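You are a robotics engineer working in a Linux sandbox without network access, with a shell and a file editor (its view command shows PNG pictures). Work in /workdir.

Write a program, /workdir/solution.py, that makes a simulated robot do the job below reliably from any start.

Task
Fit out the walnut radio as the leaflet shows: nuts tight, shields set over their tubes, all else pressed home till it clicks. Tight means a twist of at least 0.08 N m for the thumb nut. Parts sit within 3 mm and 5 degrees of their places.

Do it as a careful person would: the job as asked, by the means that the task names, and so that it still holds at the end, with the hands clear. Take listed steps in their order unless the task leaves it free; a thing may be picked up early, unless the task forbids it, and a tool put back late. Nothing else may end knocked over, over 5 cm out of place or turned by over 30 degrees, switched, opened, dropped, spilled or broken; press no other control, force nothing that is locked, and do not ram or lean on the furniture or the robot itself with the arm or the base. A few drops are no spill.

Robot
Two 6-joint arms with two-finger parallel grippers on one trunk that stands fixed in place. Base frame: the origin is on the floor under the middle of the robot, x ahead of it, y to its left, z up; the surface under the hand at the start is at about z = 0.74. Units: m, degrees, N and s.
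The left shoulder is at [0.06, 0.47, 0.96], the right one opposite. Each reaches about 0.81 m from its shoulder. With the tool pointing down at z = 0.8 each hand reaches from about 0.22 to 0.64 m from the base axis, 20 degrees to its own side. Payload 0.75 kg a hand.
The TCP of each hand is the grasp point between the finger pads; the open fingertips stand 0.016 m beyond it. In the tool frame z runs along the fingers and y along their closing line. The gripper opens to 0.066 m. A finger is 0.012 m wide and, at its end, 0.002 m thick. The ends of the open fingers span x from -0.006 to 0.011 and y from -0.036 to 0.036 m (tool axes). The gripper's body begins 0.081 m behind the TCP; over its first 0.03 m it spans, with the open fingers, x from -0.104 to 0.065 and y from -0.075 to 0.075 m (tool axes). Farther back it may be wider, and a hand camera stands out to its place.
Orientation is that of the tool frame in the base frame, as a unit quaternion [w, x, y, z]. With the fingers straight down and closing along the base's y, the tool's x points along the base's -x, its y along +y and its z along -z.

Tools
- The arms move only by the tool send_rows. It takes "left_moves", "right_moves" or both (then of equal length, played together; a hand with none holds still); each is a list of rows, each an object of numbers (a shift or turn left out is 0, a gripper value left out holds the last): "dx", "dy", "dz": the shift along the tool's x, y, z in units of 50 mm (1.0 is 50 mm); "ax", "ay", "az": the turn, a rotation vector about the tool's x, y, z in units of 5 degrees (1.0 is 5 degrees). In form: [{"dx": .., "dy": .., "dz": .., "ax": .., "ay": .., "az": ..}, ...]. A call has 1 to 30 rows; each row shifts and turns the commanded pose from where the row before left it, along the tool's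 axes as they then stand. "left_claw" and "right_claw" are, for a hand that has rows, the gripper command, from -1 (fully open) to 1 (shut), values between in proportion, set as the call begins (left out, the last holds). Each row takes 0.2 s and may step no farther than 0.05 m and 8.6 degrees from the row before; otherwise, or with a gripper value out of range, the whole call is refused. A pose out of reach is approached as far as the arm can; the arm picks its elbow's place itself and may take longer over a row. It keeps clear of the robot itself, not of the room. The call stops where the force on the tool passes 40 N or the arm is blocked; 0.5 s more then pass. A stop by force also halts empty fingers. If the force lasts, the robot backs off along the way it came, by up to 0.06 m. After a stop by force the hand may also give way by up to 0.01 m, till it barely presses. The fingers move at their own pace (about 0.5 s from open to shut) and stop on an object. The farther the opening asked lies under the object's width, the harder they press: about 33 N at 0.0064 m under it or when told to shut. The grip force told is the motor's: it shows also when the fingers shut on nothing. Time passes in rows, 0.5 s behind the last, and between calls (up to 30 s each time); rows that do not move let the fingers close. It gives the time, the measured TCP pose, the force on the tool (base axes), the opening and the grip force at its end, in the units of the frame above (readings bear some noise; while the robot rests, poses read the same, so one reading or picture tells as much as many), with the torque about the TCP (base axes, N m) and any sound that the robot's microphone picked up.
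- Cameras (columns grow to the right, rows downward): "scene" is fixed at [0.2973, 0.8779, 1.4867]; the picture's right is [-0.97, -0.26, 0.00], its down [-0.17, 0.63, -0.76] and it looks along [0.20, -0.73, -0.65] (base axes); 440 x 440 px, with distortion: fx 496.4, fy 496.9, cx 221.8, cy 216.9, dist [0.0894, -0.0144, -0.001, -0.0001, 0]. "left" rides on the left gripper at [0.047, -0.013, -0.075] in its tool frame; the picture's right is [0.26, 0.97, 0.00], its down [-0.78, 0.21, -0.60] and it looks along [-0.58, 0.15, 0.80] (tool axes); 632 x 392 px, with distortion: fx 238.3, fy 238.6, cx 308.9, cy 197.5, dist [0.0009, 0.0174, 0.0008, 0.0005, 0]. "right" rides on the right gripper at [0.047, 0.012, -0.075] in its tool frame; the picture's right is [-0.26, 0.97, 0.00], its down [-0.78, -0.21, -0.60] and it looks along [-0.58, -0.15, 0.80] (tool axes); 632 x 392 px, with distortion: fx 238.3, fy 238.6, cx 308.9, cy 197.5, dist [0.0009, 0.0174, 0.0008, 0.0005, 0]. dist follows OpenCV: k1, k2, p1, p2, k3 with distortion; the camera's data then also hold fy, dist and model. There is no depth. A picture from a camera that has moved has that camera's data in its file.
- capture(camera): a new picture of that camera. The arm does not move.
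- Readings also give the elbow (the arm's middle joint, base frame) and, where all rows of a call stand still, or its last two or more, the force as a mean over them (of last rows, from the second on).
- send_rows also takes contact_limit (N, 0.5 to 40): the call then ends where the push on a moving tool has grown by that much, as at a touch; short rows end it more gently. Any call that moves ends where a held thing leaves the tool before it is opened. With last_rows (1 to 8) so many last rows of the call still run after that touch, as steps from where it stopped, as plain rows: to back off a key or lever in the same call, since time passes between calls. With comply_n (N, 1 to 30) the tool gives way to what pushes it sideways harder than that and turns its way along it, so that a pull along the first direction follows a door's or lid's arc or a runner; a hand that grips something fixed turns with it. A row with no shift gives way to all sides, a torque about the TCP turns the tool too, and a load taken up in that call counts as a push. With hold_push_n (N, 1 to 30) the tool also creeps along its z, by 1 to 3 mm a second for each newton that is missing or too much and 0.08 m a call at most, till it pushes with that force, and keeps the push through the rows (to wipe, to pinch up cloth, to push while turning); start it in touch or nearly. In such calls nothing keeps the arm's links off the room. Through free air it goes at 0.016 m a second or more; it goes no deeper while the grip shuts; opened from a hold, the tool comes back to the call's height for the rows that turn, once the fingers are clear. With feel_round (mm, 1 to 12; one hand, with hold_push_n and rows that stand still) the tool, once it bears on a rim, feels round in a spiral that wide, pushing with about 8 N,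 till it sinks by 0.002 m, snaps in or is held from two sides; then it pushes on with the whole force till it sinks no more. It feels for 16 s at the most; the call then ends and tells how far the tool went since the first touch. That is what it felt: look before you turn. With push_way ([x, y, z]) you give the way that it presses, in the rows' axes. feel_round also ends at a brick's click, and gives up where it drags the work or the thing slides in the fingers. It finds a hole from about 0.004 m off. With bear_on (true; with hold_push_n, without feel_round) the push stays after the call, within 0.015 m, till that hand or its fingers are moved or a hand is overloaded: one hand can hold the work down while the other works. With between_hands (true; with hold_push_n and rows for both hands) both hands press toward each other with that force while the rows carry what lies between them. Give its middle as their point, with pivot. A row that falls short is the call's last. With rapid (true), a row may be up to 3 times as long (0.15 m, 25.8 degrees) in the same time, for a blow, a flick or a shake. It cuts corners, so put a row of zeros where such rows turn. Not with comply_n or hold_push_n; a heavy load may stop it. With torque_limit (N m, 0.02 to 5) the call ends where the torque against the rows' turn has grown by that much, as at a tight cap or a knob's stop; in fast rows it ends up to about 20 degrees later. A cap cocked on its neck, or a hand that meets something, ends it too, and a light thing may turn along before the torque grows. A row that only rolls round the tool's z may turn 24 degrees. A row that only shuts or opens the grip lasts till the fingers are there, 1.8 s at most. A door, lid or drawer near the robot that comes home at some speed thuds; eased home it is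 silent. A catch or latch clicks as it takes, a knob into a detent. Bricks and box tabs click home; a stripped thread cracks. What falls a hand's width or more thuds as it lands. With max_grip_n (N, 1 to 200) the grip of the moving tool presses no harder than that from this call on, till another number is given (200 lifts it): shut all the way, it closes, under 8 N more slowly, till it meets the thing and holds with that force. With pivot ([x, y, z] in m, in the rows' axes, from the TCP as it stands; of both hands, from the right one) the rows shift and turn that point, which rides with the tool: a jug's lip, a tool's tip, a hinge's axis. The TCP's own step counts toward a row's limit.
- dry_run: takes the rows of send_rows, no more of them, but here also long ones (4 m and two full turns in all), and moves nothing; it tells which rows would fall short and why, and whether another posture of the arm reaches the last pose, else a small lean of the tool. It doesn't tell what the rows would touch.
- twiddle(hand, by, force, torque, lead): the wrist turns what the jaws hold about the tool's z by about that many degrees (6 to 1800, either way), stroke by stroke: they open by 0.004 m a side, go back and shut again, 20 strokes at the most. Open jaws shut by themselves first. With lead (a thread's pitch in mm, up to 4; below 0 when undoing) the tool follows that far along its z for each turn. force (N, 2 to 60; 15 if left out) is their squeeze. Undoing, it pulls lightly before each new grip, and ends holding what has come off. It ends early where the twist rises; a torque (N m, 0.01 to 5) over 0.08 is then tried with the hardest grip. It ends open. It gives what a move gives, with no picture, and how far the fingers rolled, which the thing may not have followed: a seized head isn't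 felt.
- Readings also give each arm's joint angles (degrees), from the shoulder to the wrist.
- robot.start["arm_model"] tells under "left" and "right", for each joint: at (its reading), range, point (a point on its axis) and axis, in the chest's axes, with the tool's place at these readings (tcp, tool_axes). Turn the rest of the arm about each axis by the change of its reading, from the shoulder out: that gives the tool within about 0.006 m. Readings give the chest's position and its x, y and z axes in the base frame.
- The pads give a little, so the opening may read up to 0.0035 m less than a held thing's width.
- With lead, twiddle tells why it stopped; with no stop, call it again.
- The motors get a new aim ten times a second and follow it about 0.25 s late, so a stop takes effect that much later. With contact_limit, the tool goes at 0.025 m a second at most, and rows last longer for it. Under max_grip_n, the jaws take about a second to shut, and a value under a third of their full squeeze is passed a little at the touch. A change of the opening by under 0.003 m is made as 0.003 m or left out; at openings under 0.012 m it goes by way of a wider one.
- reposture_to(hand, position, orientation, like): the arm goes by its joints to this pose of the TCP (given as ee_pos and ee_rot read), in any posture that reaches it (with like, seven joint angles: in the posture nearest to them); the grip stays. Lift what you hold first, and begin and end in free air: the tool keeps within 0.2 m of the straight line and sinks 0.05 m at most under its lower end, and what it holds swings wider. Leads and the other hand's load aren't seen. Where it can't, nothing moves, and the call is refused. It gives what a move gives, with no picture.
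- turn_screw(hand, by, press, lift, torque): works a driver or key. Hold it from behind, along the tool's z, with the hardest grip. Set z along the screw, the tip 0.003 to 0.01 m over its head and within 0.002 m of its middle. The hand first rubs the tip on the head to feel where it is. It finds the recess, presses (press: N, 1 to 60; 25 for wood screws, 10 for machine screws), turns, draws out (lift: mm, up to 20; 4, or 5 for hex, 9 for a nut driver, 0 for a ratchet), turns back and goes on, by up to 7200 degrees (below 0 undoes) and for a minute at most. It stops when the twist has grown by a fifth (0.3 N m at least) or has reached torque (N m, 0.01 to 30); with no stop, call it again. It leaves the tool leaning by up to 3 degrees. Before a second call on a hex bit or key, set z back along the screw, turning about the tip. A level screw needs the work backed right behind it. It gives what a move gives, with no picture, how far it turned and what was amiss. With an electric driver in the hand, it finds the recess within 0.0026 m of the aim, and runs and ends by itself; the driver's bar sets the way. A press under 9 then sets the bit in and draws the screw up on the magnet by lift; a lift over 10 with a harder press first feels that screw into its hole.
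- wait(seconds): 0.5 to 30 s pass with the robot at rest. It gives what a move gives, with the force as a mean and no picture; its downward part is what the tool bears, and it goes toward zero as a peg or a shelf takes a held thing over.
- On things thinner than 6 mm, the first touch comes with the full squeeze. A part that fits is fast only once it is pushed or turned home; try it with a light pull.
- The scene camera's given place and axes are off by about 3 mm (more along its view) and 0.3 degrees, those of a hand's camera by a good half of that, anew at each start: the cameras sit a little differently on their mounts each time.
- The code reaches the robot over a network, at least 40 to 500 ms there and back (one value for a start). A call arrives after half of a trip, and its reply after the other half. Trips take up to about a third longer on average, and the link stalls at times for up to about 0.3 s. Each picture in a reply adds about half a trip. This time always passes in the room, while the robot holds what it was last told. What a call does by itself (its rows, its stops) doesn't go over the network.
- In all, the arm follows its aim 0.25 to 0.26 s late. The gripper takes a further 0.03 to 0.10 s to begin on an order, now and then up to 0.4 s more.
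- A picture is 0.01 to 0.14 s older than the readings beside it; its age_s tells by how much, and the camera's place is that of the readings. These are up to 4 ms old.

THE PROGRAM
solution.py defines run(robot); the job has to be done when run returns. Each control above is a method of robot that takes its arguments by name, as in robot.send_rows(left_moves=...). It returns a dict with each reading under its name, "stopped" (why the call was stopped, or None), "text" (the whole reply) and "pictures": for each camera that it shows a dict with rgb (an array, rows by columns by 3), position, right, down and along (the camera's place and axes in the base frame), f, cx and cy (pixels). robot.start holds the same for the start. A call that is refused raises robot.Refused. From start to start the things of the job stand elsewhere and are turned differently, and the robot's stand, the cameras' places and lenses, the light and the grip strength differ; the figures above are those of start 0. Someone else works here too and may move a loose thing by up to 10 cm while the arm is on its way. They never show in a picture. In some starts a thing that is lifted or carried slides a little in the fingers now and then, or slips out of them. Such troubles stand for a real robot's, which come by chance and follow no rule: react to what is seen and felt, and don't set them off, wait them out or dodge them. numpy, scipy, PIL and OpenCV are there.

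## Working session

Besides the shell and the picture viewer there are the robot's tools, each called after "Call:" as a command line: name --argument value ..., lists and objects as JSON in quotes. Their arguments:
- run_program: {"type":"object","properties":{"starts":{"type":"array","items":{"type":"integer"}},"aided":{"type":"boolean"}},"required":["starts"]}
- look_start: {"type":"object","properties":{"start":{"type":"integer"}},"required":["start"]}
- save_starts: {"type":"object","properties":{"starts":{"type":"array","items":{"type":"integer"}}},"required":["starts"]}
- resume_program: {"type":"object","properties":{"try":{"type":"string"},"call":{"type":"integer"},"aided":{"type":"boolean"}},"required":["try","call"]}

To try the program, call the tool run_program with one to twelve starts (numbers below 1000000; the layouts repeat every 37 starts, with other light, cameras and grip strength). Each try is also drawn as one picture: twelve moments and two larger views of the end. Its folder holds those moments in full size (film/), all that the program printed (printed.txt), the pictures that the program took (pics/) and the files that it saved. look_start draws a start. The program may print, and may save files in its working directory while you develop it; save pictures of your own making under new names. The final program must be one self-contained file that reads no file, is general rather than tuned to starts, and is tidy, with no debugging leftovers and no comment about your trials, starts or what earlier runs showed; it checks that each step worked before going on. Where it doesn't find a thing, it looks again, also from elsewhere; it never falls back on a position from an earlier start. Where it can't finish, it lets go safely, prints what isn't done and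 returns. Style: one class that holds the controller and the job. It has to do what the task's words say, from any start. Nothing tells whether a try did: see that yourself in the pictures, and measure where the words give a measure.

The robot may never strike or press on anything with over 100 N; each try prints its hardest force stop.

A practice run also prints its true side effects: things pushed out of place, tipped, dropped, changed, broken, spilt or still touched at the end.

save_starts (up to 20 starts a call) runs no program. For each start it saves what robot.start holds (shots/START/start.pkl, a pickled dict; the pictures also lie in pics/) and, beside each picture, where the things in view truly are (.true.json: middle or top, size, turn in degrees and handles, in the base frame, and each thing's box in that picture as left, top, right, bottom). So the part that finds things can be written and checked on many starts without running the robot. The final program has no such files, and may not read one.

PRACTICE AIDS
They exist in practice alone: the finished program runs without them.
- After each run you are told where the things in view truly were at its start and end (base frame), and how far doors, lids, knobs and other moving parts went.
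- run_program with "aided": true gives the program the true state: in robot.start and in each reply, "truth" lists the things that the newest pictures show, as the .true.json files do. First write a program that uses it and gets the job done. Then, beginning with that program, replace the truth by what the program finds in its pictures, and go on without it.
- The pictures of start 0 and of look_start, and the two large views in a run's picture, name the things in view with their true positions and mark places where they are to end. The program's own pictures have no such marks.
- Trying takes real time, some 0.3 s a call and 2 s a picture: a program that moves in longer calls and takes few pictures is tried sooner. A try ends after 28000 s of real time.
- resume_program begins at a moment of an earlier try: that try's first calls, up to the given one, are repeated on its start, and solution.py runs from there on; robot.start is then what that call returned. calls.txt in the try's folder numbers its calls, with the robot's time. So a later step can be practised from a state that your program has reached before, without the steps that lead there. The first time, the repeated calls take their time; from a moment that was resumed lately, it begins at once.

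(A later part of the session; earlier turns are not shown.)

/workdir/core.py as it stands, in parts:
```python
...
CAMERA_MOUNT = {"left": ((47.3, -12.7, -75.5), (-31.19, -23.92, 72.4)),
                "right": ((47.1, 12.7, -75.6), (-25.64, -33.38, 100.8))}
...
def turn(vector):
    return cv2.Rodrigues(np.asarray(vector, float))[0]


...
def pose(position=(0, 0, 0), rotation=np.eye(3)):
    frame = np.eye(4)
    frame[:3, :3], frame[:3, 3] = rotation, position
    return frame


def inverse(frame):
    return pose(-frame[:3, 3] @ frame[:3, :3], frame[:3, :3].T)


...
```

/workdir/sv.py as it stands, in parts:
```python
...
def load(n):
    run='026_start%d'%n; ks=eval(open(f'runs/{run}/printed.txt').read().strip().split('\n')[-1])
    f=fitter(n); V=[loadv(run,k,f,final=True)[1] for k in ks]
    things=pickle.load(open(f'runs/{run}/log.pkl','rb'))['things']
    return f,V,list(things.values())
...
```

Call:
run_program --starts '[21,8]' --aided true

```text
start 21: the program ran to its end; ended at 1594 s after 611 calls; force stops 0; side effects: none; picture: runs/049_start21/film.png
truly, at the start (base frame, m): walnut radio middle [0.554, 0.035, 0.78], turned -92.0 degrees; tube shield middle [0.724, 0.264, 0.79], turned -64.0 degrees; tube shield middle [0.648, 0.374, 0.79], turned -98.0 degrees; thumb nut middle [0.522, -0.278, 0.747], turned -85.0 degrees; thumb nut middle [0.437, -0.339, 0.747], turned -83.0 degrees; radio tube middle [0.465, 0.345, 0.791], turned -82.0 degrees; radio tube middle [0.534, 0.355, 0.791], turned -82.0 degrees; radio tube middle [0.475, 0.275, 0.791], turned -82.0 degrees; radio tube middle [0.544, 0.285, 0.791], turned -82.0 degrees; red coil middle [0.729, 0.437, 0.771], turned -61.0 degrees; green coil middle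 [0.463, 0.479, 0.771], turned -115.0 degrees; yellow coil middle [0.555, 0.481, 0.771], turned -89.0 degrees; tuning dial middle [0.366, -0.156, 0.752], turned -109.0 degrees; tuning dial middle [0.384, -0.26, 0.752], turned -70.0 degrees; small knob middle [0.487, -0.207, 0.752], turned -86.0 degrees; small knob middle [0.531, -0.218, 0.752], turned -89.0 degrees
truly, at the end (base frame, m): walnut radio middle [0.555, 0.035, 0.78], turned -92.0 degrees; tube shield middle [0.724, 0.264, 0.79], turned -64.0 degrees; tube shield middle [0.626, 0.154, 0.85], turned -105.0 degrees; thumb nut middle [0.548, -0.053, 0.815], turned -45.0 degrees; thumb nut middle [0.437, -0.339, 0.747], turned -83.0 degrees; radio tube middle [0.463, 0.346, 0.791], turned -82.0 degrees; radio tube middle [0.532, 0.355, 0.791], turned -83.0 degrees; radio tube middle [0.472, 0.276, 0.791], turned -82.0 degrees; red coil middle [0.558, 0.127, 0.831], turned -77.0 degrees; yellow coil middle [0.555, 0.481, 0.771], turned -89.0 degrees; tuning dial middle [0.491, 0.077, 0.813], turned -118.0 degrees; tuning dial middle [0.493, 0.152, 0.813], turned -18.0 degrees; small knob middle [0.486, -0.073, 0.813], turned -73.0 degrees; small knob middle [0.531, -0.218, 0.752], turned -89.0 degrees; horn driver middle [0.62, -0.175, 0.763], turned -90.0 degrees; horn middle [0.628, -0.312, 0.84], turned -7.0 degrees
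survey v11-22 17 64s;TROUBLE 74 nut: test slip;survey v30-41 17 68s;FITTED nut;TROUBLE 208 tube: test slip;survey v60-71 17 66s;FITTED tube;TROUBLE 285 shield: test slip;survey v85-96 17 61s;FITTED shield;TROUBLE 342 red coil: test slip;survey v107-118 17 53s;FITTED red coil;slid v130 dial -0,-1,5;TROUBLE 414 dial: test click;survey v132-143 17 55s;FITTED dial;set down dial;TROUBLE 492 dial: test slip;survey v158-169 17 60s;FITTED dial;TROUBLE 562 knob: test slip;survey v182-193 17 59s;FITTED knob

start 8: the program ran to its end; ended at 1774 s after 650 calls; force stops 0; side effects: none; picture: runs/049_start8/film.png
truly, at the start (base frame, m): walnut radio middle [0.483, 0.037, 0.78], turned -94.0 degrees; tube shield middle [0.611, 0.271, 0.79], turned -95.0 degrees; tube shield middle [0.617, 0.362, 0.79], turned -92.0 degrees; thumb nut middle [0.579, -0.297, 0.747], turned -92.0 degrees; thumb nut middle [0.469, -0.346, 0.747], turned -103.0 degrees; radio tube middle [0.429, 0.325, 0.791], turned -91.0 degrees; radio tube middle [0.499, 0.323, 0.791], turned -91.0 degrees; radio tube middle [0.427, 0.255, 0.791], turned -91.0 degrees; radio tube middle [0.497, 0.253, 0.791], turned -91.0 degrees; red coil middle [0.628, 0.434, 0.771], turned -124.0 degrees; green coil middle [0.406, 0.389, 0.771], turned -77.0 degrees; yellow coil middle [0.472, 0.436, 0.771], turned -93.0 degrees; tuning dial middle [0.464, -0.183, 0.752], turned -110.0 degrees; tuning dial middle [0.376, -0.281, 0.752], turned -122.0 degrees; small knob middle [0.55, -0.173, 0.752], turned -101.0 degrees; small knob middle [0.532, -0.228, 0.752], turned -94.0 degrees
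truly, at the end (base frame, m): walnut radio middle [0.484, 0.037, 0.78], turned -93.0 degrees; tube shield middle [0.611, 0.271, 0.79], turned -95.0 degrees; tube shield middle [0.558, 0.155, 0.85], turned -110.0 degrees; thumb nut middle [0.474, -0.05, 0.815], turned -65.0 degrees; thumb nut middle [0.469, -0.346, 0.747], turned -103.0 degrees; radio tube middle [0.427, 0.325, 0.791], turned -91.0 degrees; radio tube middle [0.427, 0.255, 0.791], turned -91.0 degrees; radio tube middle [0.497, 0.254, 0.791], turned -91.0 degrees; red coil middle [0.489, 0.129, 0.831], turned -144.0 degrees; green coil middle [0.406, 0.389, 0.771], turned -77.0 degrees; yellow coil middle [0.472, 0.436, 0.771], turned -93.0 degrees; tuning dial middle [0.42, 0.081, 0.813], turned -134.0 degrees; tuning dial middle [0.425, 0.156, 0.813], turned -15.0 degrees; small knob middle [0.55, -0.173, 0.752], turned -101.0 degrees; small knob middle [0.411, -0.068, 0.813], turned -72.0 degrees; horn driver middle [0.615, -0.222, 0.763], turned -102.0 degrees
survey v14-25 17 65s;TROUBLE 80 nut: test slip;survey v34-45 17 73s;FITTED nut;TROUBLE 203 tube: test slip;survey v63-74 17 66s;FITTED tube;TROUBLE 279 shield: test slip;survey v88-99 17 62s;FITTED shield;TROUBLE 334 red coil: test slip;survey v110-121 17 60s;FITTED red coil;TROUBLE 413 dial: test click;survey v135-146 17 53s;FITTED dial;TROUBLE 453 dial: it isn't where it was seen;survey v152-163 17 62s;TROUBLE 506 dial: test slip;survey v172-195 17 117s;FITTED dial;TROUBLE 602 knob: test slip;survey v208-219 17 58s;FITTED knob
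```

```bash
cd /workdir; cat src/*.py > solution.py && cp solution.py old/final2.py && rm -rf old/src11 && cp -r src old/src11 && python3 -m pyflakes solution.py 2>&1 | head; python3 -c "import ast;ast.parse(open('solution.py').read())"; awk 'length>120' solution.py; ls runs | sed 's/.*start//' | sort -n | uniq | tr '\n' ' '
```

```text
python3.13: No module named pyflakes
0 1 2 3 4 5 6 7 8 9 10 11 12 13 14 15 16 17 18 19 20 21 22 23 24 25 26 27 28 29 30 31 37 38 39 40 41 42 43 44 45 46 47 48 49 50 51 52 53 54 55 56 74 75 76 77 78 79 80 81 82 83 84 85 86 87 88 89 90 91 
```

Call:
run_program --starts '[32,33,34,35,36,57,58,59,60,61,62,63]'

```text
start 32: the program ran to its end; ended at 2086 s after 791 calls; force stops 0; side effects: none; picture: runs/050_start32/film.png
truly, at the start (base frame, m): walnut radio middle [0.52, 0.052, 0.78], turned -96.0 degrees; tube shield middle [0.55, 0.303, 0.79], turned -80.0 degrees; tube shield middle [0.619, 0.389, 0.79], turned -91.0 degrees; thumb nut middle [0.579, -0.164, 0.747], turned -94.0 degrees; thumb nut middle [0.417, -0.364, 0.747], turned -95.0 degrees; radio tube middle [0.383, 0.344, 0.791], turned -76.0 degrees; radio tube middle [0.451, 0.361, 0.791], turned -76.0 degrees; radio tube middle [0.4, 0.276, 0.791], turned -76.0 degrees; radio tube middle [0.468, 0.293, 0.791], turned -76.0 degrees; red coil middle [0.704, 0.416, 0.771], turned -71.0 degrees; green coil middle [0.477, 0.469, 0.771], turned -117.0 degrees; yellow coil middle [0.534, 0.405, 0.771], turned -82.0 degrees; tuning dial middle [0.407, -0.195, 0.752], turned -70.0 degrees; tuning dial middle [0.508, -0.289, 0.752], turned -102.0 degrees; small knob middle [0.491, -0.194, 0.752], turned -96.0 degrees; small knob middle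 [0.537, -0.164, 0.752], turned -90.0 degrees
truly, at the end (base frame, m): walnut radio middle [0.519, 0.05, 0.78], turned -97.0 degrees; tube shield middle [0.6, 0.163, 0.85], turned -106.0 degrees; tube shield middle [0.592, 0.102, 0.85], turned -117.0 degrees; thumb nut middle [0.499, -0.086, 0.815], turned -86.0 degrees; thumb nut middle [0.505, -0.037, 0.815], turned -25.0 degrees; radio tube middle [0.577, -0.021, 0.845], turned -135.0 degrees; radio tube middle [0.585, 0.04, 0.845], turned -137.0 degrees; red coil middle [0.53, 0.142, 0.831], turned -101.0 degrees; green coil middle [0.523, 0.08, 0.831], turned -127.0 degrees; yellow coil middle [0.516, 0.018, 0.831], turned -149.0 degrees; tuning dial middle [0.458, 0.098, 0.813], turned -9.0 degrees; tuning dial middle [0.467, 0.172, 0.813], turned -39.0 degrees; small knob middle [0.441, -0.051, 0.813], turned -81.0 degrees; small knob middle [0.448, 0.013, 0.813], turned -71.0 degrees; horn driver middle [0.57, -0.082, 0.823], turned -91.0 degrees; horn middle [0.531, -0.076, 0.921], turned -100.0 degrees

start 33: the program ran to its end; ended at 1867 s after 807 calls; force stops 0; side effects: none; picture: runs/050_start33/film.png
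truly, at the start (base frame, m): walnut radio middle [0.563, 0.039, 0.78], turned -84.0 degrees; tube shield middle [0.667, 0.277, 0.79], turned -74.0 degrees; tube shield middle [0.57, 0.359, 0.79], turned -99.0 degrees; thumb nut middle [0.554, -0.293, 0.747], turned -82.0 degrees; thumb nut middle [0.466, -0.37, 0.747], turned -102.0 degrees; radio tube middle [0.401, 0.328, 0.791], turned -72.0 degrees; radio tube middle [0.468, 0.35, 0.791], turned -72.0 degrees; radio tube middle [0.423, 0.261, 0.791], turned -72.0 degrees; radio tube middle [0.49, 0.283, 0.791], turned -72.0 degrees; red coil middle [0.695, 0.465, 0.771], turned -83.0 degrees; green coil middle [0.474, 0.452, 0.771], turned -87.0 degrees; yellow coil middle [0.555, 0.431, 0.771], turned -101.0 degrees; tuning dial middle [0.383, -0.118, 0.752], turned -96.0 degrees; tuning dial middle [0.38, -0.288, 0.752], turned -89.0 degrees; small knob middle [0.467, -0.205, 0.752], turned -68.0 degrees; small knob middle [0.538, -0.209, 0.752], turned -69.0 degrees
truly, at the end (base frame, m): walnut radio middle [0.566, 0.039, 0.78], turned -83.0 degrees; tube shield middle [0.624, 0.108, 0.85], turned -134.0 degrees; tube shield middle [0.617, 0.168, 0.85], turned -160.0 degrees; thumb nut middle [0.573, -0.049, 0.815], turned -29.0 degrees; thumb nut middle [0.58, -0.099, 0.815], turned -34.0 degrees; radio tube middle [0.64, -0.016, 0.845], turned -126.0 degrees; radio tube middle [0.632, 0.045, 0.845], turned -130.0 degrees; red coil middle [0.554, 0.13, 0.831], turned -103.0 degrees; green coil middle [0.562, 0.069, 0.831], turned -154.0 degrees; yellow coil middle [0.57, 0.007, 0.831], turned 177.0 degrees; tuning dial middle [0.486, 0.144, 0.813], turned -42.0 degrees; tuning dial middle [0.495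, 0.07, 0.813], turned -8.0 degrees; small knob middle [0.515, -0.079, 0.813], turned -60.0 degrees; small knob middle [0.506, -0.014, 0.813], turned -37.0 degrees; horn driver middle [0.648, -0.077, 0.823], turned -66.0 degrees; horn middle [0.608, -0.081, 0.921], turned -84.0 degrees

start 34: the program ran to its end; ended at 2130 s after 803 calls; force stops 0; side effects: none; picture: runs/050_start34/film.png
truly, at the start (base frame, m): walnut radio middle [0.488, 0.067, 0.78], turned -89.0 degrees; tube shield middle [0.608, 0.29, 0.79], turned -74.0 degrees; tube shield middle [0.573, 0.38, 0.79], turned -107.0 degrees; thumb nut middle [0.548, -0.287, 0.747], turned -124.0 degrees; thumb nut middle [0.474, -0.381, 0.747], turned -55.0 degrees; radio tube middle [0.417, 0.366, 0.791], turned -106.0 degrees; radio tube middle [0.484, 0.347, 0.791], turned -106.0 degrees; radio tube middle [0.397, 0.299, 0.791], turned -106.0 degrees; radio tube middle [0.465, 0.279, 0.791], turned -106.0 degrees; red coil middle [0.691, 0.453, 0.771], turned -99.0 degrees; green coil middle [0.366, 0.445, 0.771], turned -99.0 degrees; yellow coil middle [0.513, 0.45, 0.771], turned -102.0 degrees; tuning dial middle [0.321, -0.123, 0.752], turned -105.0 degrees; tuning dial middle [0.458, -0.199, 0.752], turned -73.0 degrees; small knob middle [0.525, -0.136, 0.752], turned -84.0 degrees; small knob middle [0.523, -0.187, 0.752], turned -101.0 degrees
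truly, at the end (base frame, m): walnut radio middle [0.489, 0.067, 0.78], turned -89.0 degrees; tube shield middle [0.554, 0.127, 0.85], turned -105.0 degrees; tube shield middle [0.552, 0.191, 0.85], turned -142.0 degrees; thumb nut middle [0.487, -0.021, 0.815], turned -99.0 degrees; thumb nut middle [0.488, -0.071, 0.815], turned -24.0 degrees; radio tube middle [0.552, 0.19, 0.845], turned -120.0 degrees; radio tube middle [0.556, 0.004, 0.845], turned -167.0 degrees; radio tube middle [0.555, 0.066, 0.845], turned -151.0 degrees; red coil middle [0.487, 0.159, 0.831], turned -119.0 degrees; green coil middle [0.488, 0.097, 0.831], turned -166.0 degrees; tuning dial middle [0.42, 0.18, 0.813], turned -63.0 degrees; tuning dial middle [0.422, 0.105, 0.813], turned -4.0 degrees; small knob middle [0.425, -0.045, 0.813], turned -114.0 degrees; small knob middle [0.424, 0.02, 0.813], turned -79.0 degrees; horn driver middle [0.558, -0.057, 0.823], turned -25.0 degrees; horn middle [0.518, -0.058, 0.921], turned -90.0 degrees
driver: it isn't where it was seen

start 35: the program ran to its end; ended at 2054 s after 783 calls; force stops 0; side effects: none; picture: runs/050_start35/film.png
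truly, at the start (base frame, m): walnut radio middle [0.485, 0.063, 0.78], turned -87.0 degrees; tube shield middle [0.674, 0.261, 0.79], turned -74.0 degrees; tube shield middle [0.616, 0.389, 0.79], turned -125.0 degrees; thumb nut middle [0.566, -0.278, 0.747], turned -82.0 degrees; thumb nut middle [0.518, -0.273, 0.747], turned -56.0 degrees; radio tube middle [0.402, 0.364, 0.791], turned -80.0 degrees; radio tube middle [0.471, 0.377, 0.791], turned -80.0 degrees; radio tube middle [0.414, 0.295, 0.791], turned -80.0 degrees; radio tube middle [0.483, 0.308, 0.791], turned -80.0 degrees; red coil middle [0.688, 0.435, 0.771], turned -67.0 degrees; green coil middle [0.394, 0.464, 0.771], turned -95.0 degrees; yellow coil middle [0.541, 0.489, 0.771], turned -99.0 degrees; tuning dial middle [0.373, -0.203, 0.752], turned -106.0 degrees; tuning dial middle [0.448, -0.295, 0.752], turned -71.0 degrees; small knob middle [0.506, -0.172, 0.752], turned -90.0 degrees; small knob middle [0.607, -0.162, 0.752], turned -71.0 degrees
truly, at the end (base frame, m): walnut radio middle [0.486, 0.063, 0.78], turned -86.0 degrees; tube shield middle [0.544, 0.188, 0.85], turned -100.0 degrees; tube shield middle [0.549, 0.126, 0.85], turned -157.0 degrees; thumb nut middle [0.488, -0.025, 0.815], turned -62.0 degrees; thumb nut middle [0.491, -0.075, 0.815], turned -33.0 degrees; radio tube middle [0.552, 0.065, 0.845], turned -137.0 degrees; radio tube middle [0.556, 0.003, 0.845], turned -147.0 degrees; red coil middle [0.48, 0.155, 0.831], turned -86.0 degrees; green coil middle [0.484, 0.093, 0.831], turned -110.0 degrees; yellow coil middle [0.488, 0.031, 0.831], turned -147.0 degrees; small knob middle [0.423, 0.014, 0.813], turned -70.0 degrees; small knob middle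 [0.427, -0.051, 0.813], turned -51.0 degrees; horn driver middle [0.56, -0.057, 0.823], turned -90.0 degrees; horn middle [0.52, -0.06, 0.921], turned -86.0 degrees; tube block middle [0.439, 0.337, 0.748], turned -80.0 degrees

start 36: the program ran to its end; ended at 1829 s after 800 calls; force stops 0; side effects: none; picture: runs/050_start36/film.png
truly, at the start (base frame, m): walnut radio middle [0.558, 0.047, 0.78], turned -91.0 degrees; tube shield middle [0.649, 0.279, 0.79], turned -103.0 degrees; tube shield middle [0.704, 0.362, 0.79], turned -65.0 degrees; thumb nut middle [0.6, -0.317, 0.747], turned -74.0 degrees; thumb nut middle [0.571, -0.268, 0.747], turned -85.0 degrees; radio tube middle [0.345, 0.328, 0.791], turned -61.0 degrees; radio tube middle [0.406, 0.362, 0.791], turned -61.0 degrees; radio tube middle [0.379, 0.267, 0.791], turned -61.0 degrees; radio tube middle [0.44, 0.301, 0.791], turned -61.0 degrees; red coil middle [0.564, 0.319, 0.771], turned -91.0 degrees; green coil middle [0.438, 0.483, 0.771], turned -76.0 degrees; yellow coil middle [0.504, 0.473, 0.771], turned -75.0 degrees; tuning dial middle [0.393, -0.099, 0.752], turned -93.0 degrees; tuning dial middle [0.333, -0.189, 0.752], turned -111.0 degrees; small knob middle [0.561, -0.17, 0.752], turned -108.0 degrees; small knob middle [0.476, -0.257, 0.752], turned -86.0 degrees
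truly, at the end (base frame, m): walnut radio middle [0.56, 0.047, 0.78], turned -90.0 degrees; tube shield middle [0.626, 0.168, 0.85], turned -127.0 degrees; tube shield middle [0.626, 0.106, 0.85], turned -88.0 degrees; thumb nut middle [0.555, -0.041, 0.815], turned -70.0 degrees; thumb nut middle [0.555, -0.091, 0.815], turned -86.0 degrees; radio tube middle [0.625, -0.018, 0.845], turned -39.0 degrees; radio tube middle [0.626, 0.044, 0.845], turned -29.0 degrees; red coil middle [0.56, 0.139, 0.831], turned -107.0 degrees; green coil middle [0.56, 0.077, 0.831], turned -161.0 degrees; yellow coil middle [0.56, 0.015, 0.831], turned -73.0 degrees; tuning dial middle [0.495, 0.162, 0.813], turned -69.0 degrees; tuning dial middle [0.494, 0.087, 0.813], turned -151.0 degrees; small knob middle [0.494, 0.002, 0.813], turned -92.0 degrees; small knob middle [0.493, -0.063, 0.813], turned -70.0 degrees; horn driver middle [0.625, -0.079, 0.823], turned -106.0 degrees; horn middle [0.585, -0.077, 0.922], turned -93.0 degrees

start 57: the program ran to its end; ended at 2014 s after 819 calls; force stops 0; side effects: none; picture: runs/050_start57/film.png
truly, at the start (base frame, m): walnut radio middle [0.562, 0.055, 0.78], turned -99.0 degrees; tube shield middle [0.61, 0.278, 0.79], turned -103.0 degrees; tube shield middle [0.668, 0.371, 0.79], turned -76.0 degrees; thumb nut middle [0.542, -0.277, 0.747], turned -86.0 degrees; thumb nut middle [0.577, -0.362, 0.747], turned -75.0 degrees; radio tube middle [0.439, 0.368, 0.791], turned -100.0 degrees; radio tube middle [0.508, 0.356, 0.791], turned -100.0 degrees; radio tube middle [0.426, 0.299, 0.791], turned -100.0 degrees; radio tube middle [0.495, 0.287, 0.791], turned -100.0 degrees; red coil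 middle [0.634, 0.483, 0.771], turned -105.0 degrees; green coil middle [0.406, 0.443, 0.771], turned -91.0 degrees; yellow coil middle [0.534, 0.488, 0.771], turned -65.0 degrees; tuning dial middle [0.448, -0.19, 0.752], turned -77.0 degrees; tuning dial middle [0.371, -0.272, 0.752], turned -85.0 degrees; small knob middle [0.561, -0.161, 0.752], turned -92.0 degrees; small knob middle [0.536, -0.22, 0.752], turned -66.0 degrees
truly, at the end (base frame, m): walnut radio middle [0.562, 0.054, 0.78], turned -99.0 degrees; tube shield middle [0.646, 0.163, 0.85], turned -96.0 degrees; tube shield middle [0.637, 0.103, 0.85], turned -99.0 degrees; thumb nut middle [0.544, -0.032, 0.815], turned -99.0 degrees; thumb nut middle [0.537, -0.082, 0.815], turned -91.0 degrees; radio tube middle [0.617, -0.019, 0.845], turned -162.0 degrees; radio tube middle [0.627, 0.042, 0.845], turned -159.0 degrees; red coil middle [0.576, 0.145, 0.831], turned -139.0 degrees; green coil middle [0.566, 0.084, 0.831], turned -63.0 degrees; yellow coil middle [0.557, 0.022, 0.831], turned -64.0 degrees; tuning dial middle [0.514, 0.178, 0.813], turned -25.0 degrees; tuning dial middle [0.502, 0.104, 0.813], turned -124.0 degrees; small knob middle [0.49, 0.02, 0.813], turned -74.0 degrees; small knob middle [0.48, -0.045, 0.813], turned -50.0 degrees; horn driver middle [0.608, -0.08, 0.823], turned -92.0 degrees; horn middle [0.569, -0.073, 0.922], turned -100.0 degrees

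start 58: the program ran to its end; ended at 2378 s after 937 calls; force stops 0; side effects: none; picture: runs/050_start58/film.png
truly, at the start (base frame, m): walnut radio middle [0.554, 0.035, 0.78], turned -92.0 degrees; tube shield middle [0.724, 0.264, 0.79], turned -64.0 degrees; tube shield middle [0.648, 0.373, 0.79], turned -98.0 degrees; thumb nut middle [0.522, -0.278, 0.747], turned -85.0 degrees; thumb nut middle [0.437, -0.339, 0.747], turned -83.0 degrees; radio tube middle [0.465, 0.344, 0.791], turned -82.0 degrees; radio tube middle [0.534, 0.354, 0.791], turned -82.0 degrees; radio tube middle [0.475, 0.275, 0.791], turned -82.0 degrees; radio tube middle [0.544, 0.285, 0.791], turned -82.0 degrees; red coil middle [0.729, 0.437, 0.771], turned -61.0 degrees; green coil middle [0.463, 0.479, 0.771], turned -115.0 degrees; yellow coil middle [0.555, 0.481, 0.771], turned -89.0 degrees; tuning dial middle [0.366, -0.156, 0.752], turned -110.0 degrees; tuning dial middle [0.384, -0.26, 0.752], turned -70.0 degrees; small knob middle [0.487, -0.207, 0.752], turned -86.0 degrees; small knob middle [0.531, -0.218, 0.752], turned -89.0 degrees
truly, at the end (base frame, m): walnut radio middle [0.556, 0.035, 0.78], turned -92.0 degrees; tube shield middle [0.625, 0.093, 0.85], turned -125.0 degrees; tube shield middle [0.626, 0.154, 0.85], turned -119.0 degrees; thumb nut middle [0.55, -0.053, 0.815], turned -32.0 degrees; thumb nut middle [0.548, -0.103, 0.815], turned -45.0 degrees; radio tube middle [0.62, -0.031, 0.845], turned -143.0 degrees; radio tube middle [0.622, 0.031, 0.845], turned -144.0 degrees; red coil middle [0.559, 0.127, 0.831], turned -93.0 degrees; green coil middle [0.557, 0.065, 0.831], turned -111.0 degrees; yellow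 coil middle [0.555, 0.003, 0.831], turned -89.0 degrees; tuning dial middle [0.493, 0.152, 0.813], turned -112.0 degrees; tuning dial middle [0.491, 0.077, 0.813], turned -6.0 degrees; small knob middle [0.487, -0.073, 0.813], turned -74.0 degrees; small knob middle [0.489, -0.008, 0.813], turned -54.0 degrees; horn driver middle [0.618, -0.092, 0.823], turned -80.0 degrees; horn middle [0.579, -0.09, 0.922], turned -93.0 degrees
horn: it won't go into its place
horn: it won't go into its place
horn: it won't go into its place

start 59: the program ran to its end; ended at 1841 s after 771 calls; force stops 0; side effects: none; picture: runs/050_start59/film.png
truly, at the start (base frame, m): walnut radio middle [0.522, 0.065, 0.78], turned -89.0 degrees; tube shield middle [0.651, 0.28, 0.79], turned -93.0 degrees; tube shield middle [0.599, 0.359, 0.79], turned -88.0 degrees; thumb nut middle [0.557, -0.279, 0.747], turned -123.0 degrees; thumb nut middle [0.423, -0.367, 0.747], turned -66.0 degrees; radio tube middle [0.421, 0.359, 0.791], turned -97.0 degrees; radio tube middle [0.491, 0.351, 0.791], turned -97.0 degrees; radio tube middle [0.414, 0.29, 0.791], turned -97.0 degrees; radio tube middle [0.483, 0.282, 0.791], turned -97.0 degrees; red coil middle [0.693, 0.385, 0.771], turned -120.0 degrees; green coil middle [0.397, 0.449, 0.771], turned -104.0 degrees; yellow coil middle [0.517, 0.488, 0.771], turned -86.0 degrees; tuning dial middle [0.428, -0.195, 0.752], turned -98.0 degrees; tuning dial middle [0.492, -0.307, 0.752], turned -121.0 degrees; small knob middle [0.534, -0.17, 0.752], turned -74.0 degrees; small knob middle [0.551, -0.231, 0.752], turned -103.0 degrees
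truly, at the end (base frame, m): walnut radio middle [0.523, 0.065, 0.78], turned -88.0 degrees; tube shield middle [0.588, 0.127, 0.85], turned -122.0 degrees; tube shield middle [0.586, 0.188, 0.85], turned -119.0 degrees; thumb nut middle [0.522, -0.023, 0.815], turned -127.0 degrees; thumb nut middle [0.524, -0.073, 0.815], turned -15.0 degrees; radio tube middle [0.591, 0.003, 0.845], turned -76.0 degrees; radio tube middle [0.589, 0.065, 0.845], turned -140.0 degrees; red coil middle [0.52, 0.157, 0.831], turned -146.0 degrees; green coil middle [0.522, 0.095, 0.831], turned -94.0 degrees; yellow coil middle [0.524, 0.033, 0.831], turned -101.0 degrees; tuning dial middle [0.454, 0.178, 0.813], turned -57.0 degrees; small knob middle [0.461, -0.047, 0.813], turned -83.0 degrees; horn middle [0.553, -0.059, 0.921], turned -89.0 degrees; tube block middle [0.451, 0.321, 0.748], turned -97.0 degrees

start 60: the program ran to its end; ended at 1986 s after 821 calls; force stops 0; side effects: none; picture: runs/050_start60/film.png
truly, at the start (base frame, m): walnut radio middle [0.499, 0.057, 0.78], turned -98.0 degrees; tube shield middle [0.624, 0.276, 0.79], turned -93.0 degrees; tube shield middle [0.628, 0.371, 0.79], turned -88.0 degrees; thumb nut middle [0.619, -0.161, 0.747], turned -83.0 degrees; thumb nut middle [0.539, -0.286, 0.747], turned -113.0 degrees; radio tube middle [0.478, 0.373, 0.791], turned -111.0 degrees; radio tube middle [0.543, 0.348, 0.791], turned -111.0 degrees; radio tube middle [0.453, 0.307, 0.791], turned -111.0 degrees; radio tube middle [0.519, 0.282, 0.791], turned -111.0 degrees; red coil middle [0.691, 0.364, 0.771], turned -69.0 degrees; green coil middle [0.344, 0.355, 0.771], turned -68.0 degrees; yellow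 coil middle [0.552, 0.482, 0.771], turned -74.0 degrees; tuning dial middle [0.381, -0.173, 0.752], turned -92.0 degrees; tuning dial middle [0.451, -0.302, 0.752], turned -91.0 degrees; small knob middle [0.534, -0.178, 0.752], turned -104.0 degrees; small knob middle [0.461, -0.157, 0.752], turned -95.0 degrees
truly, at the end (base frame, m): walnut radio middle [0.498, 0.056, 0.78], turned -99.0 degrees; tube shield middle [0.572, 0.104, 0.85], turned -124.0 degrees; tube shield middle [0.582, 0.165, 0.85], turned -138.0 degrees; thumb nut middle [0.472, -0.08, 0.815], turned -100.0 degrees; thumb nut middle [0.48, -0.031, 0.815], turned -87.0 degrees; radio tube middle [0.553, -0.018, 0.845], turned -178.0 degrees; radio tube middle [0.563, 0.043, 0.845], turned -158.0 degrees; red coil middle [0.512, 0.147, 0.831], turned -95.0 degrees; green coil middle [0.502, 0.085, 0.831], turned -72.0 degrees; yellow coil middle [0.493, 0.024, 0.831], turned -137.0 degrees; tuning dial middle [0.45, 0.179, 0.813], turned -66.0 degrees; tuning dial middle [0.439, 0.105, 0.813], turned -102.0 degrees; small knob middle [0.426, 0.021, 0.813], turned -82.0 degrees; small knob middle [0.416, -0.043, 0.813], turned -83.0 degrees; horn driver middle [0.544, -0.078, 0.823], turned -68.0 degrees; horn middle [0.505, -0.071, 0.922], turned -100.0 degrees
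red coil: it isn't to be seen, or lies where it can't be righted

start 61: the program ran to its end; ended at 1840 s after 733 calls; force stops 0; side effects: none; picture: runs/050_start61/film.png
truly, at the start (base frame, m): walnut radio middle [0.51, 0.034, 0.78], turned -91.0 degrees; tube shield middle [0.612, 0.25, 0.79], turned -103.0 degrees; tube shield middle [0.576, 0.332, 0.79], turned -77.0 degrees; thumb nut middle [0.589, -0.306, 0.747], turned -89.0 degrees; thumb nut middle [0.624, -0.364, 0.747], turned -81.0 degrees; radio tube middle [0.428, 0.346, 0.791], turned -120.0 degrees; radio tube middle [0.488, 0.311, 0.791], turned -120.0 degrees; radio tube middle [0.393, 0.285, 0.791], turned -120.0 degrees; radio tube middle [0.454, 0.25, 0.791], turned -120.0 degrees; red coil middle [0.639, 0.425, 0.771], turned -67.0 degrees; green coil middle [0.428, 0.442, 0.771], turned -63.0 degrees; yellow coil middle [0.512, 0.447, 0.771], turned -61.0 degrees; tuning dial middle [0.387, -0.194, 0.752], turned -104.0 degrees; tuning dial middle [0.484, -0.291, 0.752], turned -112.0 degrees; small knob middle [0.508, -0.172, 0.752], turned -94.0 degrees; small knob middle [0.559, -0.227, 0.752], turned -77.0 degrees
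truly, at the end (base frame, m): walnut radio middle [0.51, 0.034, 0.78], turned -91.0 degrees; tube shield middle [0.578, 0.093, 0.85], turned -118.0 degrees; tube shield middle [0.579, 0.155, 0.85], turned -107.0 degrees; thumb nut middle [0.504, -0.104, 0.815], turned -71.0 degrees; thumb nut middle [0.505, -0.054, 0.815], turned -66.0 degrees; radio tube middle [0.575, -0.031, 0.845], turned -100.0 degrees; red coil middle [0.512, 0.126, 0.831], turned -85.0 degrees; green coil middle [0.511, 0.064, 0.831], turned -116.0 degrees; yellow coil middle [0.51, 0.002, 0.831], turned -58.0 degrees; tuning dial middle [0.445, 0.075, 0.813], turned -135.0 degrees; tuning dial middle [0.446, 0.15, 0.813], turned -127.0 degrees; small knob middle [0.443, -0.075, 0.813], turned -111.0 degrees; horn middle [0.535, -0.09, 0.922], turned -92.0 degrees; tube block middle [0.44, 0.299, 0.748], turned -120.0 degrees

start 62: the program ran to its end; ended at 2417 s after 863 calls; force stops 0; side effects: none; picture: runs/050_start62/film.png
truly, at the start (base frame, m): walnut radio middle [0.56, 0.048, 0.78], turned -101.0 degrees; tube shield middle [0.684, 0.274, 0.79], turned -103.0 degrees; tube shield middle [0.634, 0.402, 0.79], turned -118.0 degrees; thumb nut middle [0.542, -0.287, 0.747], turned -79.0 degrees; thumb nut middle [0.492, -0.369, 0.747], turned -118.0 degrees; radio tube middle [0.449, 0.371, 0.791], turned -114.0 degrees; radio tube middle [0.512, 0.342, 0.791], turned -114.0 degrees; radio tube middle [0.42, 0.308, 0.791], turned -114.0 degrees; radio tube middle [0.484, 0.279, 0.791], turned -114.0 degrees; red coil middle [0.717, 0.349, 0.771], turned -73.0 degrees; green coil middle [0.376, 0.449, 0.771], turned -110.0 degrees; tuning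 dial middle [0.411, -0.202, 0.752], turned -96.0 degrees; tuning dial middle [0.478, -0.297, 0.752], turned -97.0 degrees; small knob middle [0.526, -0.169, 0.752], turned -92.0 degrees; small knob middle [0.609, -0.201, 0.752], turned -87.0 degrees; horn driver middle [0.669, -0.186, 0.763], turned -104.0 degrees
truly, at the end (base frame, m): walnut radio middle [0.564, 0.048, 0.78], turned -100.0 degrees; tube shield middle [0.64, 0.095, 0.85], turned -179.0 degrees; tube shield middle [0.65, 0.156, 0.85], turned 176.0 degrees; thumb nut middle [0.545, -0.038, 0.815], turned -40.0 degrees; thumb nut middle [0.537, -0.087, 0.815], turned -90.0 degrees; radio tube middle [0.618, -0.026, 0.845], turned -177.0 degrees; radio tube middle [0.629, 0.035, 0.845], turned -173.0 degrees; red coil middle [0.58, 0.139, 0.831], turned -48.0 degrees; green coil middle [0.57, 0.078, 0.831], turned 155.0 degrees; yellow coil middle [0.559, 0.017, 0.831], turned 145.0 degrees; tuning dial middle [0.506, 0.099, 0.813], turned -127.0 degrees; tuning dial middle [0.519, 0.173, 0.813], turned -32.0 degrees; small knob middle [0.481, -0.049, 0.813], turned -79.0 degrees; small knob middle [0.492, 0.015, 0.813], turned -66.0 degrees; horn driver middle [0.607, -0.086, 0.823], turned -68.0 degrees; horn middle [0.568, -0.079, 0.921], turned -100.0 degrees
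red coil: it isn't where it was seen

start 63: the program ran to its end; ended at 2111 s after 878 calls; force stops 0; side effects: none; picture: runs/050_start63/film.png
truly, at the start (base frame, m): walnut radio middle [0.554, 0.053, 0.78], turned -83.0 degrees; tube shield middle [0.637, 0.28, 0.79], turned -96.0 degrees; tube shield middle [0.666, 0.387, 0.79], turned -110.0 degrees; thumb nut middle [0.587, -0.313, 0.747], turned -112.0 degrees; thumb nut middle [0.523, -0.279, 0.747], turned -74.0 degrees; radio tube middle [0.422, 0.343, 0.791], turned -82.0 degrees; radio tube middle [0.491, 0.354, 0.791], turned -82.0 degrees; radio tube middle [0.432, 0.274, 0.791], turned -82.0 degrees; radio tube middle [0.501, 0.284, 0.791], turned -82.0 degrees; red coil middle [0.531, 0.42, 0.771], turned -111.0 degrees; green coil middle [0.356, 0.313, 0.771], turned -79.0 degrees; yellow coil middle [0.461, 0.486, 0.771], turned -72.0 degrees; tuning dial middle [0.358, -0.168, 0.752], turned -109.0 degrees; tuning dial middle [0.461, -0.19, 0.752], turned -103.0 degrees; small knob middle [0.552, -0.173, 0.752], turned -87.0 degrees; small knob middle [0.578, -0.247, 0.752], turned -83.0 degrees
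truly, at the end (base frame, m): walnut radio middle [0.556, 0.053, 0.78], turned -82.0 degrees; tube shield middle [0.606, 0.183, 0.85], turned -120.0 degrees; tube shield middle [0.615, 0.121, 0.85], turned -165.0 degrees; thumb nut middle [0.564, -0.035, 0.815], turned -131.0 degrees; thumb nut middle [0.571, -0.084, 0.815], turned -88.0 degrees; radio tube middle [0.63, -0.002, 0.845], turned -139.0 degrees; radio tube middle [0.622, 0.06, 0.845], turned -140.0 degrees; red coil middle [0.544, 0.144, 0.831], turned -119.0 degrees; green coil middle [0.552, 0.083, 0.831], turned -120.0 degrees; yellow coil middle [0.561, 0.021, 0.831], turned -161.0 degrees; tuning dial middle [0.476, 0.158, 0.813], turned -36.0 degrees; tuning dial middle [0.486, 0.084, 0.813], turned -131.0 degrees; small knob middle [0.497, 0.0, 0.813], turned -71.0 degrees; small knob middle [0.506, -0.065, 0.813], turned -64.0 degrees; horn driver middle [0.639, -0.062, 0.823], turned -110.0 degrees; horn middle [0.599, -0.065, 0.922], turned -85.0 degrees
red coil: it isn't where it was seen
```

```bash
cd /workdir; ls runs/050_start35/film; python3 -c "
import cv2
print(cv2.imread('runs/050_start35/film.png').shape)"
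```

```text
00_0s.png
01_58s.png
02_102s.png
03_204s.png
04_329s.png
05_467s.png
06_730s.png
07_959s.png
08_1179s.png
09_1452s.png
10_1700s.png
11_2054s.png
(1000, 1280, 3)
```

View /workdir/runs/050_start35/film.png

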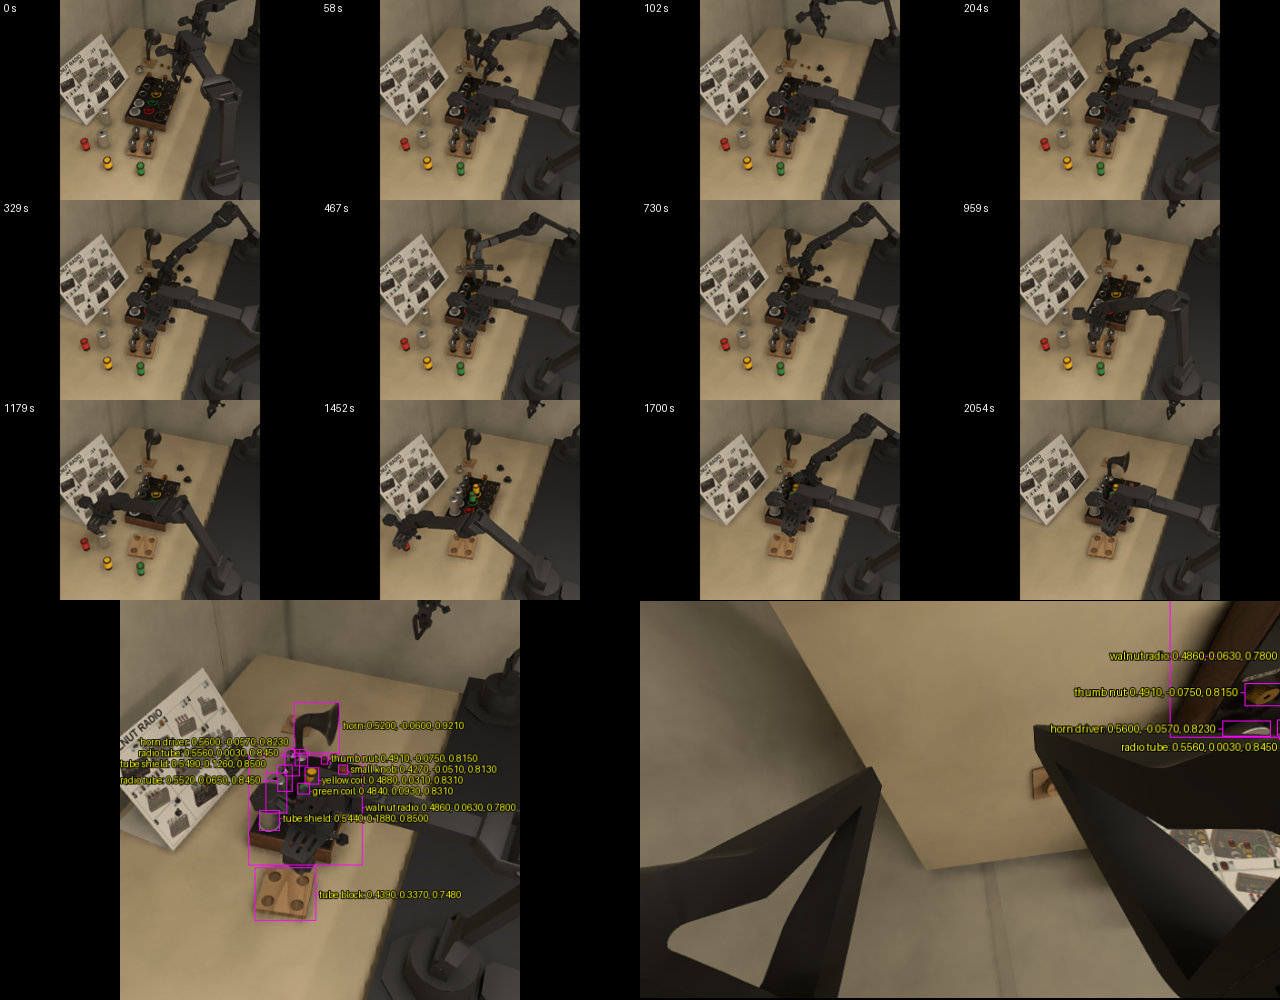

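```bash
cd /workdir && cat > t43.py <<'E'
import json,glob,cv2,numpy as np,sys,os
ims=[]
for r in sys.argv[1:]:
    fs=sorted(glob.glob(f'runs/{r}/pics/*.json'),key=lambda f:int(os.path.basename(f).split('_')[0]))
    fs=[f for f in fs if 'scene' not in f and json.load(open(f))['position'][2]>1.05]
    im=cv2.imread(fs[-1][:-4]+'png')[::-1,::-1]
    im=((im/255.)**.6*255).astype('uint8').copy(); cv2.putText(im,r+' '+os.path.basename(fs[-1]),(5,18),0,.6,(0,255,255),2); ims.append(im)
ims+=[ims[0]*0]*(len(ims)%2)
cv2.imwrite('v/a.png',np.vstack([np.hstack(ims[k:k+2]) for k in range(0,len(ims),2)]))
E
python3 t43.py 050_start34 050_start35 050_start59 050_start61
```

```text
(no output)
```

View /workdir/v/a.png

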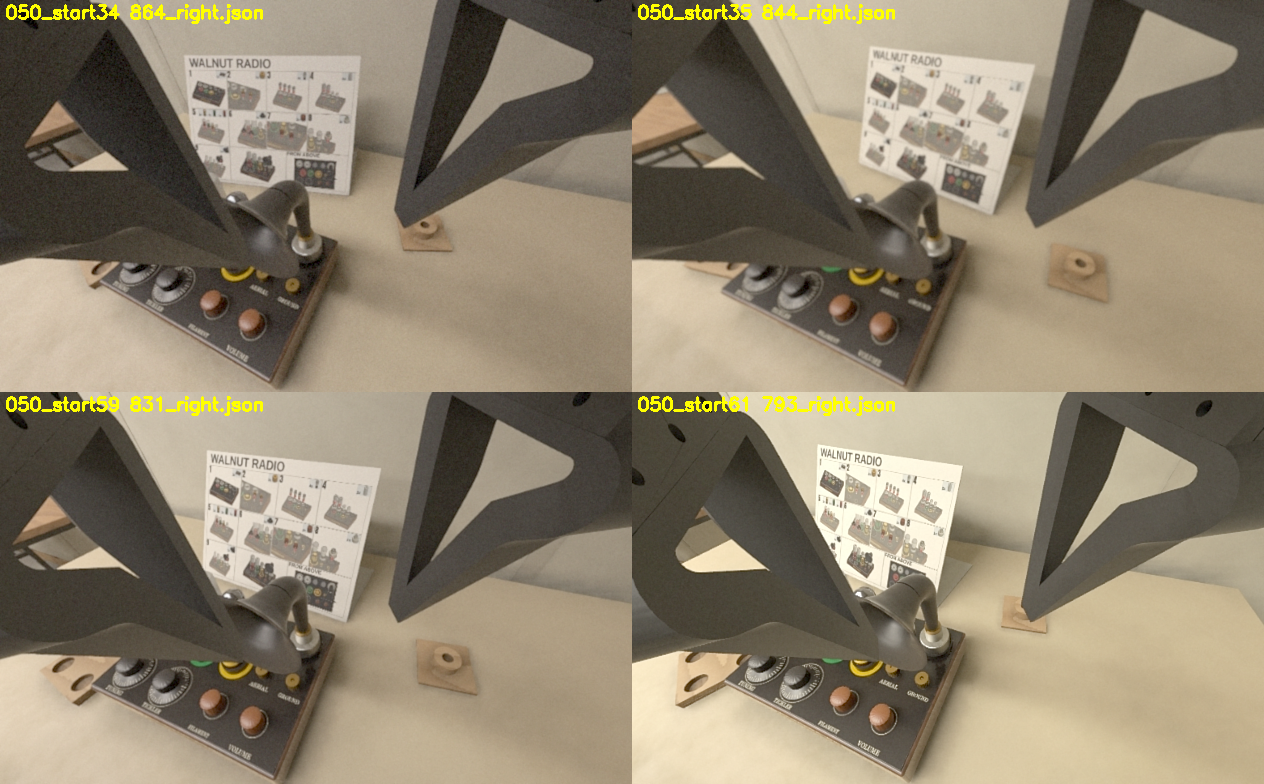

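```bash
cd /workdir && cat > t44.py <<'E'
import json,glob,cv2,numpy as np,sys,os
import importlib.util
spec=importlib.util.spec_from_file_location('s','old/final2.py'); S=importlib.util.module_from_spec(spec); spec.loader.exec_module(S)
from scipy.spatial.transform import Rotation
r,n=sys.argv[1],int(sys.argv[2])
fs=sorted(glob.glob(f'runs/{r}/pics/*.json'),key=lambda f:int(os.path.basename(f).split('_')[0]))
for f in fs[-n:]:
    j=json.load(open(f)); h=f[:-5].split('_')[-1]
    if h=='scene': continue
    at,by=S.CAMERA_MOUNT[h]; T=S.pose(j['position'],Rotation.from_matrix(np.array([j['right'],j['down'],j['along']]).T).as_matrix())@S.inverse(S.pose(np.array(at)*S.MM,S.turn(np.array(by)*S.DEG)))
    print(os.path.basename(f)[:-5],T[:3,3].round(4),'tilt %.0f yaw %.0f'%(np.degrees(np.arccos(-T[2,2])),np.degrees(np.arctan2(T[1,2],T[0,2]))))
E
python3 t44.py 050_start58 56; python3 t44.py 050_start34 26 | head -14;  python3 t44.py 050_start61 26 | head -14
```

```text
722_right [ 0.4864 -0.0733  0.8503] tilt 9 yaw 51
725_right [ 0.6205 -0.1769  0.8244] tilt 33 yaw 29
727_right [ 0.6158 -0.1795  0.8078] tilt 33 yaw 29
732_right [ 0.6145 -0.1803  0.8156] tilt 32 yaw 28
734_right [ 0.6162 -0.0931  0.888 ] tilt 32 yaw 36
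736_right [ 0.6151 -0.0975  0.8713] tilt 32 yaw 35
738_right [ 0.6136 -0.095   0.8634] tilt 31 yaw 36
747_right [ 0.6146 -0.0963  0.8502] tilt 32 yaw 36
754_right [ 0.6141 -0.0944  0.8791] tilt 32 yaw 36
757_right [ 0.5963 -0.2376  0.8112] tilt 58 yaw -46
759_right [ 0.6099 -0.2528  0.8022] tilt 58 yaw -46
765_right [ 0.6234 -0.2689  0.8181] tilt 58 yaw -47
767_right [ 0.6058 -0.0945  0.9095] tilt 58 yaw 3
769_right [ 0.6081 -0.0981  0.9042] tilt 59 yaw 3
771_right [ 0.6065 -0.0952  0.8916] tilt 59 yaw 3
776_right [ 0.6058 -0.0967  0.8866] tilt 58 yaw 4
781_right [ 0.6058 -0.0959  0.8864] tilt 59 yaw 4
788_right [ 0.6045 -0.0969  0.8903] tilt 61 yaw 3
796_right [ 0.605  -0.0967  0.8862] tilt 61 yaw 3
805_right [ 0.6075 -0.0965  0.8851] tilt 65 yaw 4
815_right [ 0.6058 -0.0953  0.9116] tilt 67 yaw -6
817_right [ 0.6055 -0.0946  0.8966] tilt 63 yaw -6
819_right [ 0.6065 -0.0948  0.8901] tilt 63 yaw -6
824_right [ 0.606  -0.0938  0.8849] tilt 63 yaw -6
830_right [ 0.6041 -0.0938  0.8847] tilt 64 yaw -6
835_right [ 0.6052 -0.0961  0.8898] tilt 65 yaw -7
844_right [ 0.6059 -0.0948  0.8843] tilt 66 yaw -6
849_right [ 0.6045 -0.0961  0.885 ] tilt 66 yaw -6
861_right [ 0.6032 -0.0945  0.9079] tilt 66 yaw -6
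863_right [ 0.606  -0.0941  0.9   ] tilt 67 yaw -6
865_right [ 0.605  -0.0939  0.8905] tilt 68 yaw -6
871_right [ 0.6054 -0.0967  0.8842] tilt 68 yaw -6
881_right [ 0.6048 -0.0951  0.8837] tilt 69 yaw -6
886_right [ 0.6047 -0.0947  0.8837] tilt 69 yaw -6
891_right [ 0.6045 -0.0955  0.8836] tilt 70 yaw -6
896_right [ 0.6061 -0.0963  0.8836] tilt 70 yaw -6
908_right [ 0.6187 -0.1103  0.9195] tilt 72 yaw 77
910_right [ 0.6173 -0.1076  0.9011] tilt 72 yaw 78
912_right [ 0.6187 -0.1088  0.893 ] tilt 73 yaw 78
919_right [ 0.6187 -0.1078  0.8901] tilt 73 yaw 78
926_right [ 0.6186 -0.1079  0.8899] tilt 74 yaw 78
931_right [ 0.6187 -0.1076  0.8899] tilt 74 yaw 78
936_right [ 0.6182 -0.1068  0.8925] tilt 75 yaw 78
941_right [ 0.6178 -0.1076  0.8958] tilt 75 yaw 78
950_right [ 0.6193 -0.107   0.873 ] tilt 76 yaw 77
955_right [ 0.474  -0.1846  1.0783] tilt 11 yaw 44
958_right [ 0.5723 -0.0791  0.9094] tilt 49 yaw -15
960_right [ 0.5887 -0.087   0.8883] tilt 48 yaw -15
969_right [ 0.474  -0.1857  1.0776] tilt 11 yaw 42
971_right [ 0.5822 -0.1139  0.9124] tilt 45 yaw 29
973_right [ 0.5954 -0.1096  0.895 ] tilt 45 yaw 30
982_right [ 0.4759 -0.1861  1.0795] tilt 11 yaw 42
984_right [ 0.6089 -0.1416  0.9101] tilt 57 yaw 73
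986_right [ 0.6107 -0.1235  0.8932] tilt 56 yaw 73
999_right [ 0.4746 -0.1861  1.0788] tilt 11 yaw 42
1000_right [ 0.475  -0.186   1.0789] tilt 11 yaw 42
748_right [ 0.5528 -0.0576  0.8854] tilt 23 yaw 40
750_right [ 0.553  -0.0581  0.8716] tilt 23 yaw 40
752_right [ 0.5529 -0.0578  0.8637] tilt 23 yaw 40
760_right [ 0.5537 -0.0572  0.8521] tilt 24 yaw 41
767_right [ 0.5539 -0.0569  0.8796] tilt 24 yaw 40
770_right [ 0.6688 -0.2162  0.8149] tilt 60 yaw -9
772_right [ 0.6914 -0.2221  0.8073] tilt 60 yaw -9
782_right [ 0.7129 -0.2257  0.8207] tilt 59 yaw -9
784_right [ 0.5455 -0.0524  0.9107] tilt 59 yaw 5
786_right [ 0.5455 -0.0559  0.9009] tilt 59 yaw 4
788_right [ 0.5453 -0.0554  0.8976] tilt 59 yaw 5
796_right [ 0.5456 -0.0549  0.8732] tilt 59 yaw 5
801_right [ 0.4245 -0.1651  1.0796] tilt 11 yaw 40
803_right [ 0.5157 -0.045   0.9131] tilt 45 yaw -14
689_right [ 0.6268 -0.1991  0.8238] tilt 23 yaw 22
691_right [ 0.6242 -0.1965  0.8043] tilt 23 yaw 23
696_right [ 0.6214 -0.1978  0.8128] tilt 21 yaw 22
698_right [ 0.5735 -0.0936  0.8803] tilt 20 yaw 32
700_right [ 0.5744 -0.0956  0.8667] tilt 21 yaw 32
702_right [ 0.5703 -0.0962  0.8569] tilt 21 yaw 32
707_right [ 0.5732 -0.0952  0.847 ] tilt 21 yaw 32
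714_right [ 0.5757 -0.0963  0.8747] tilt 21 yaw 31
717_right [ 0.7092 -0.2262  0.8176] tilt 61 yaw 9
719_right [ 0.7162 -0.2224  0.8082] tilt 61 yaw 9
724_right [ 0.7371 -0.2195  0.8194] tilt 60 yaw 9
726_right [ 0.5646 -0.0942  0.914 ] tilt 57 yaw 72
728_right [ 0.5673 -0.0963  0.8977] tilt 57 yaw 72
730_right [ 0.5668 -0.0958  0.8912] tilt 57 yaw 72
```

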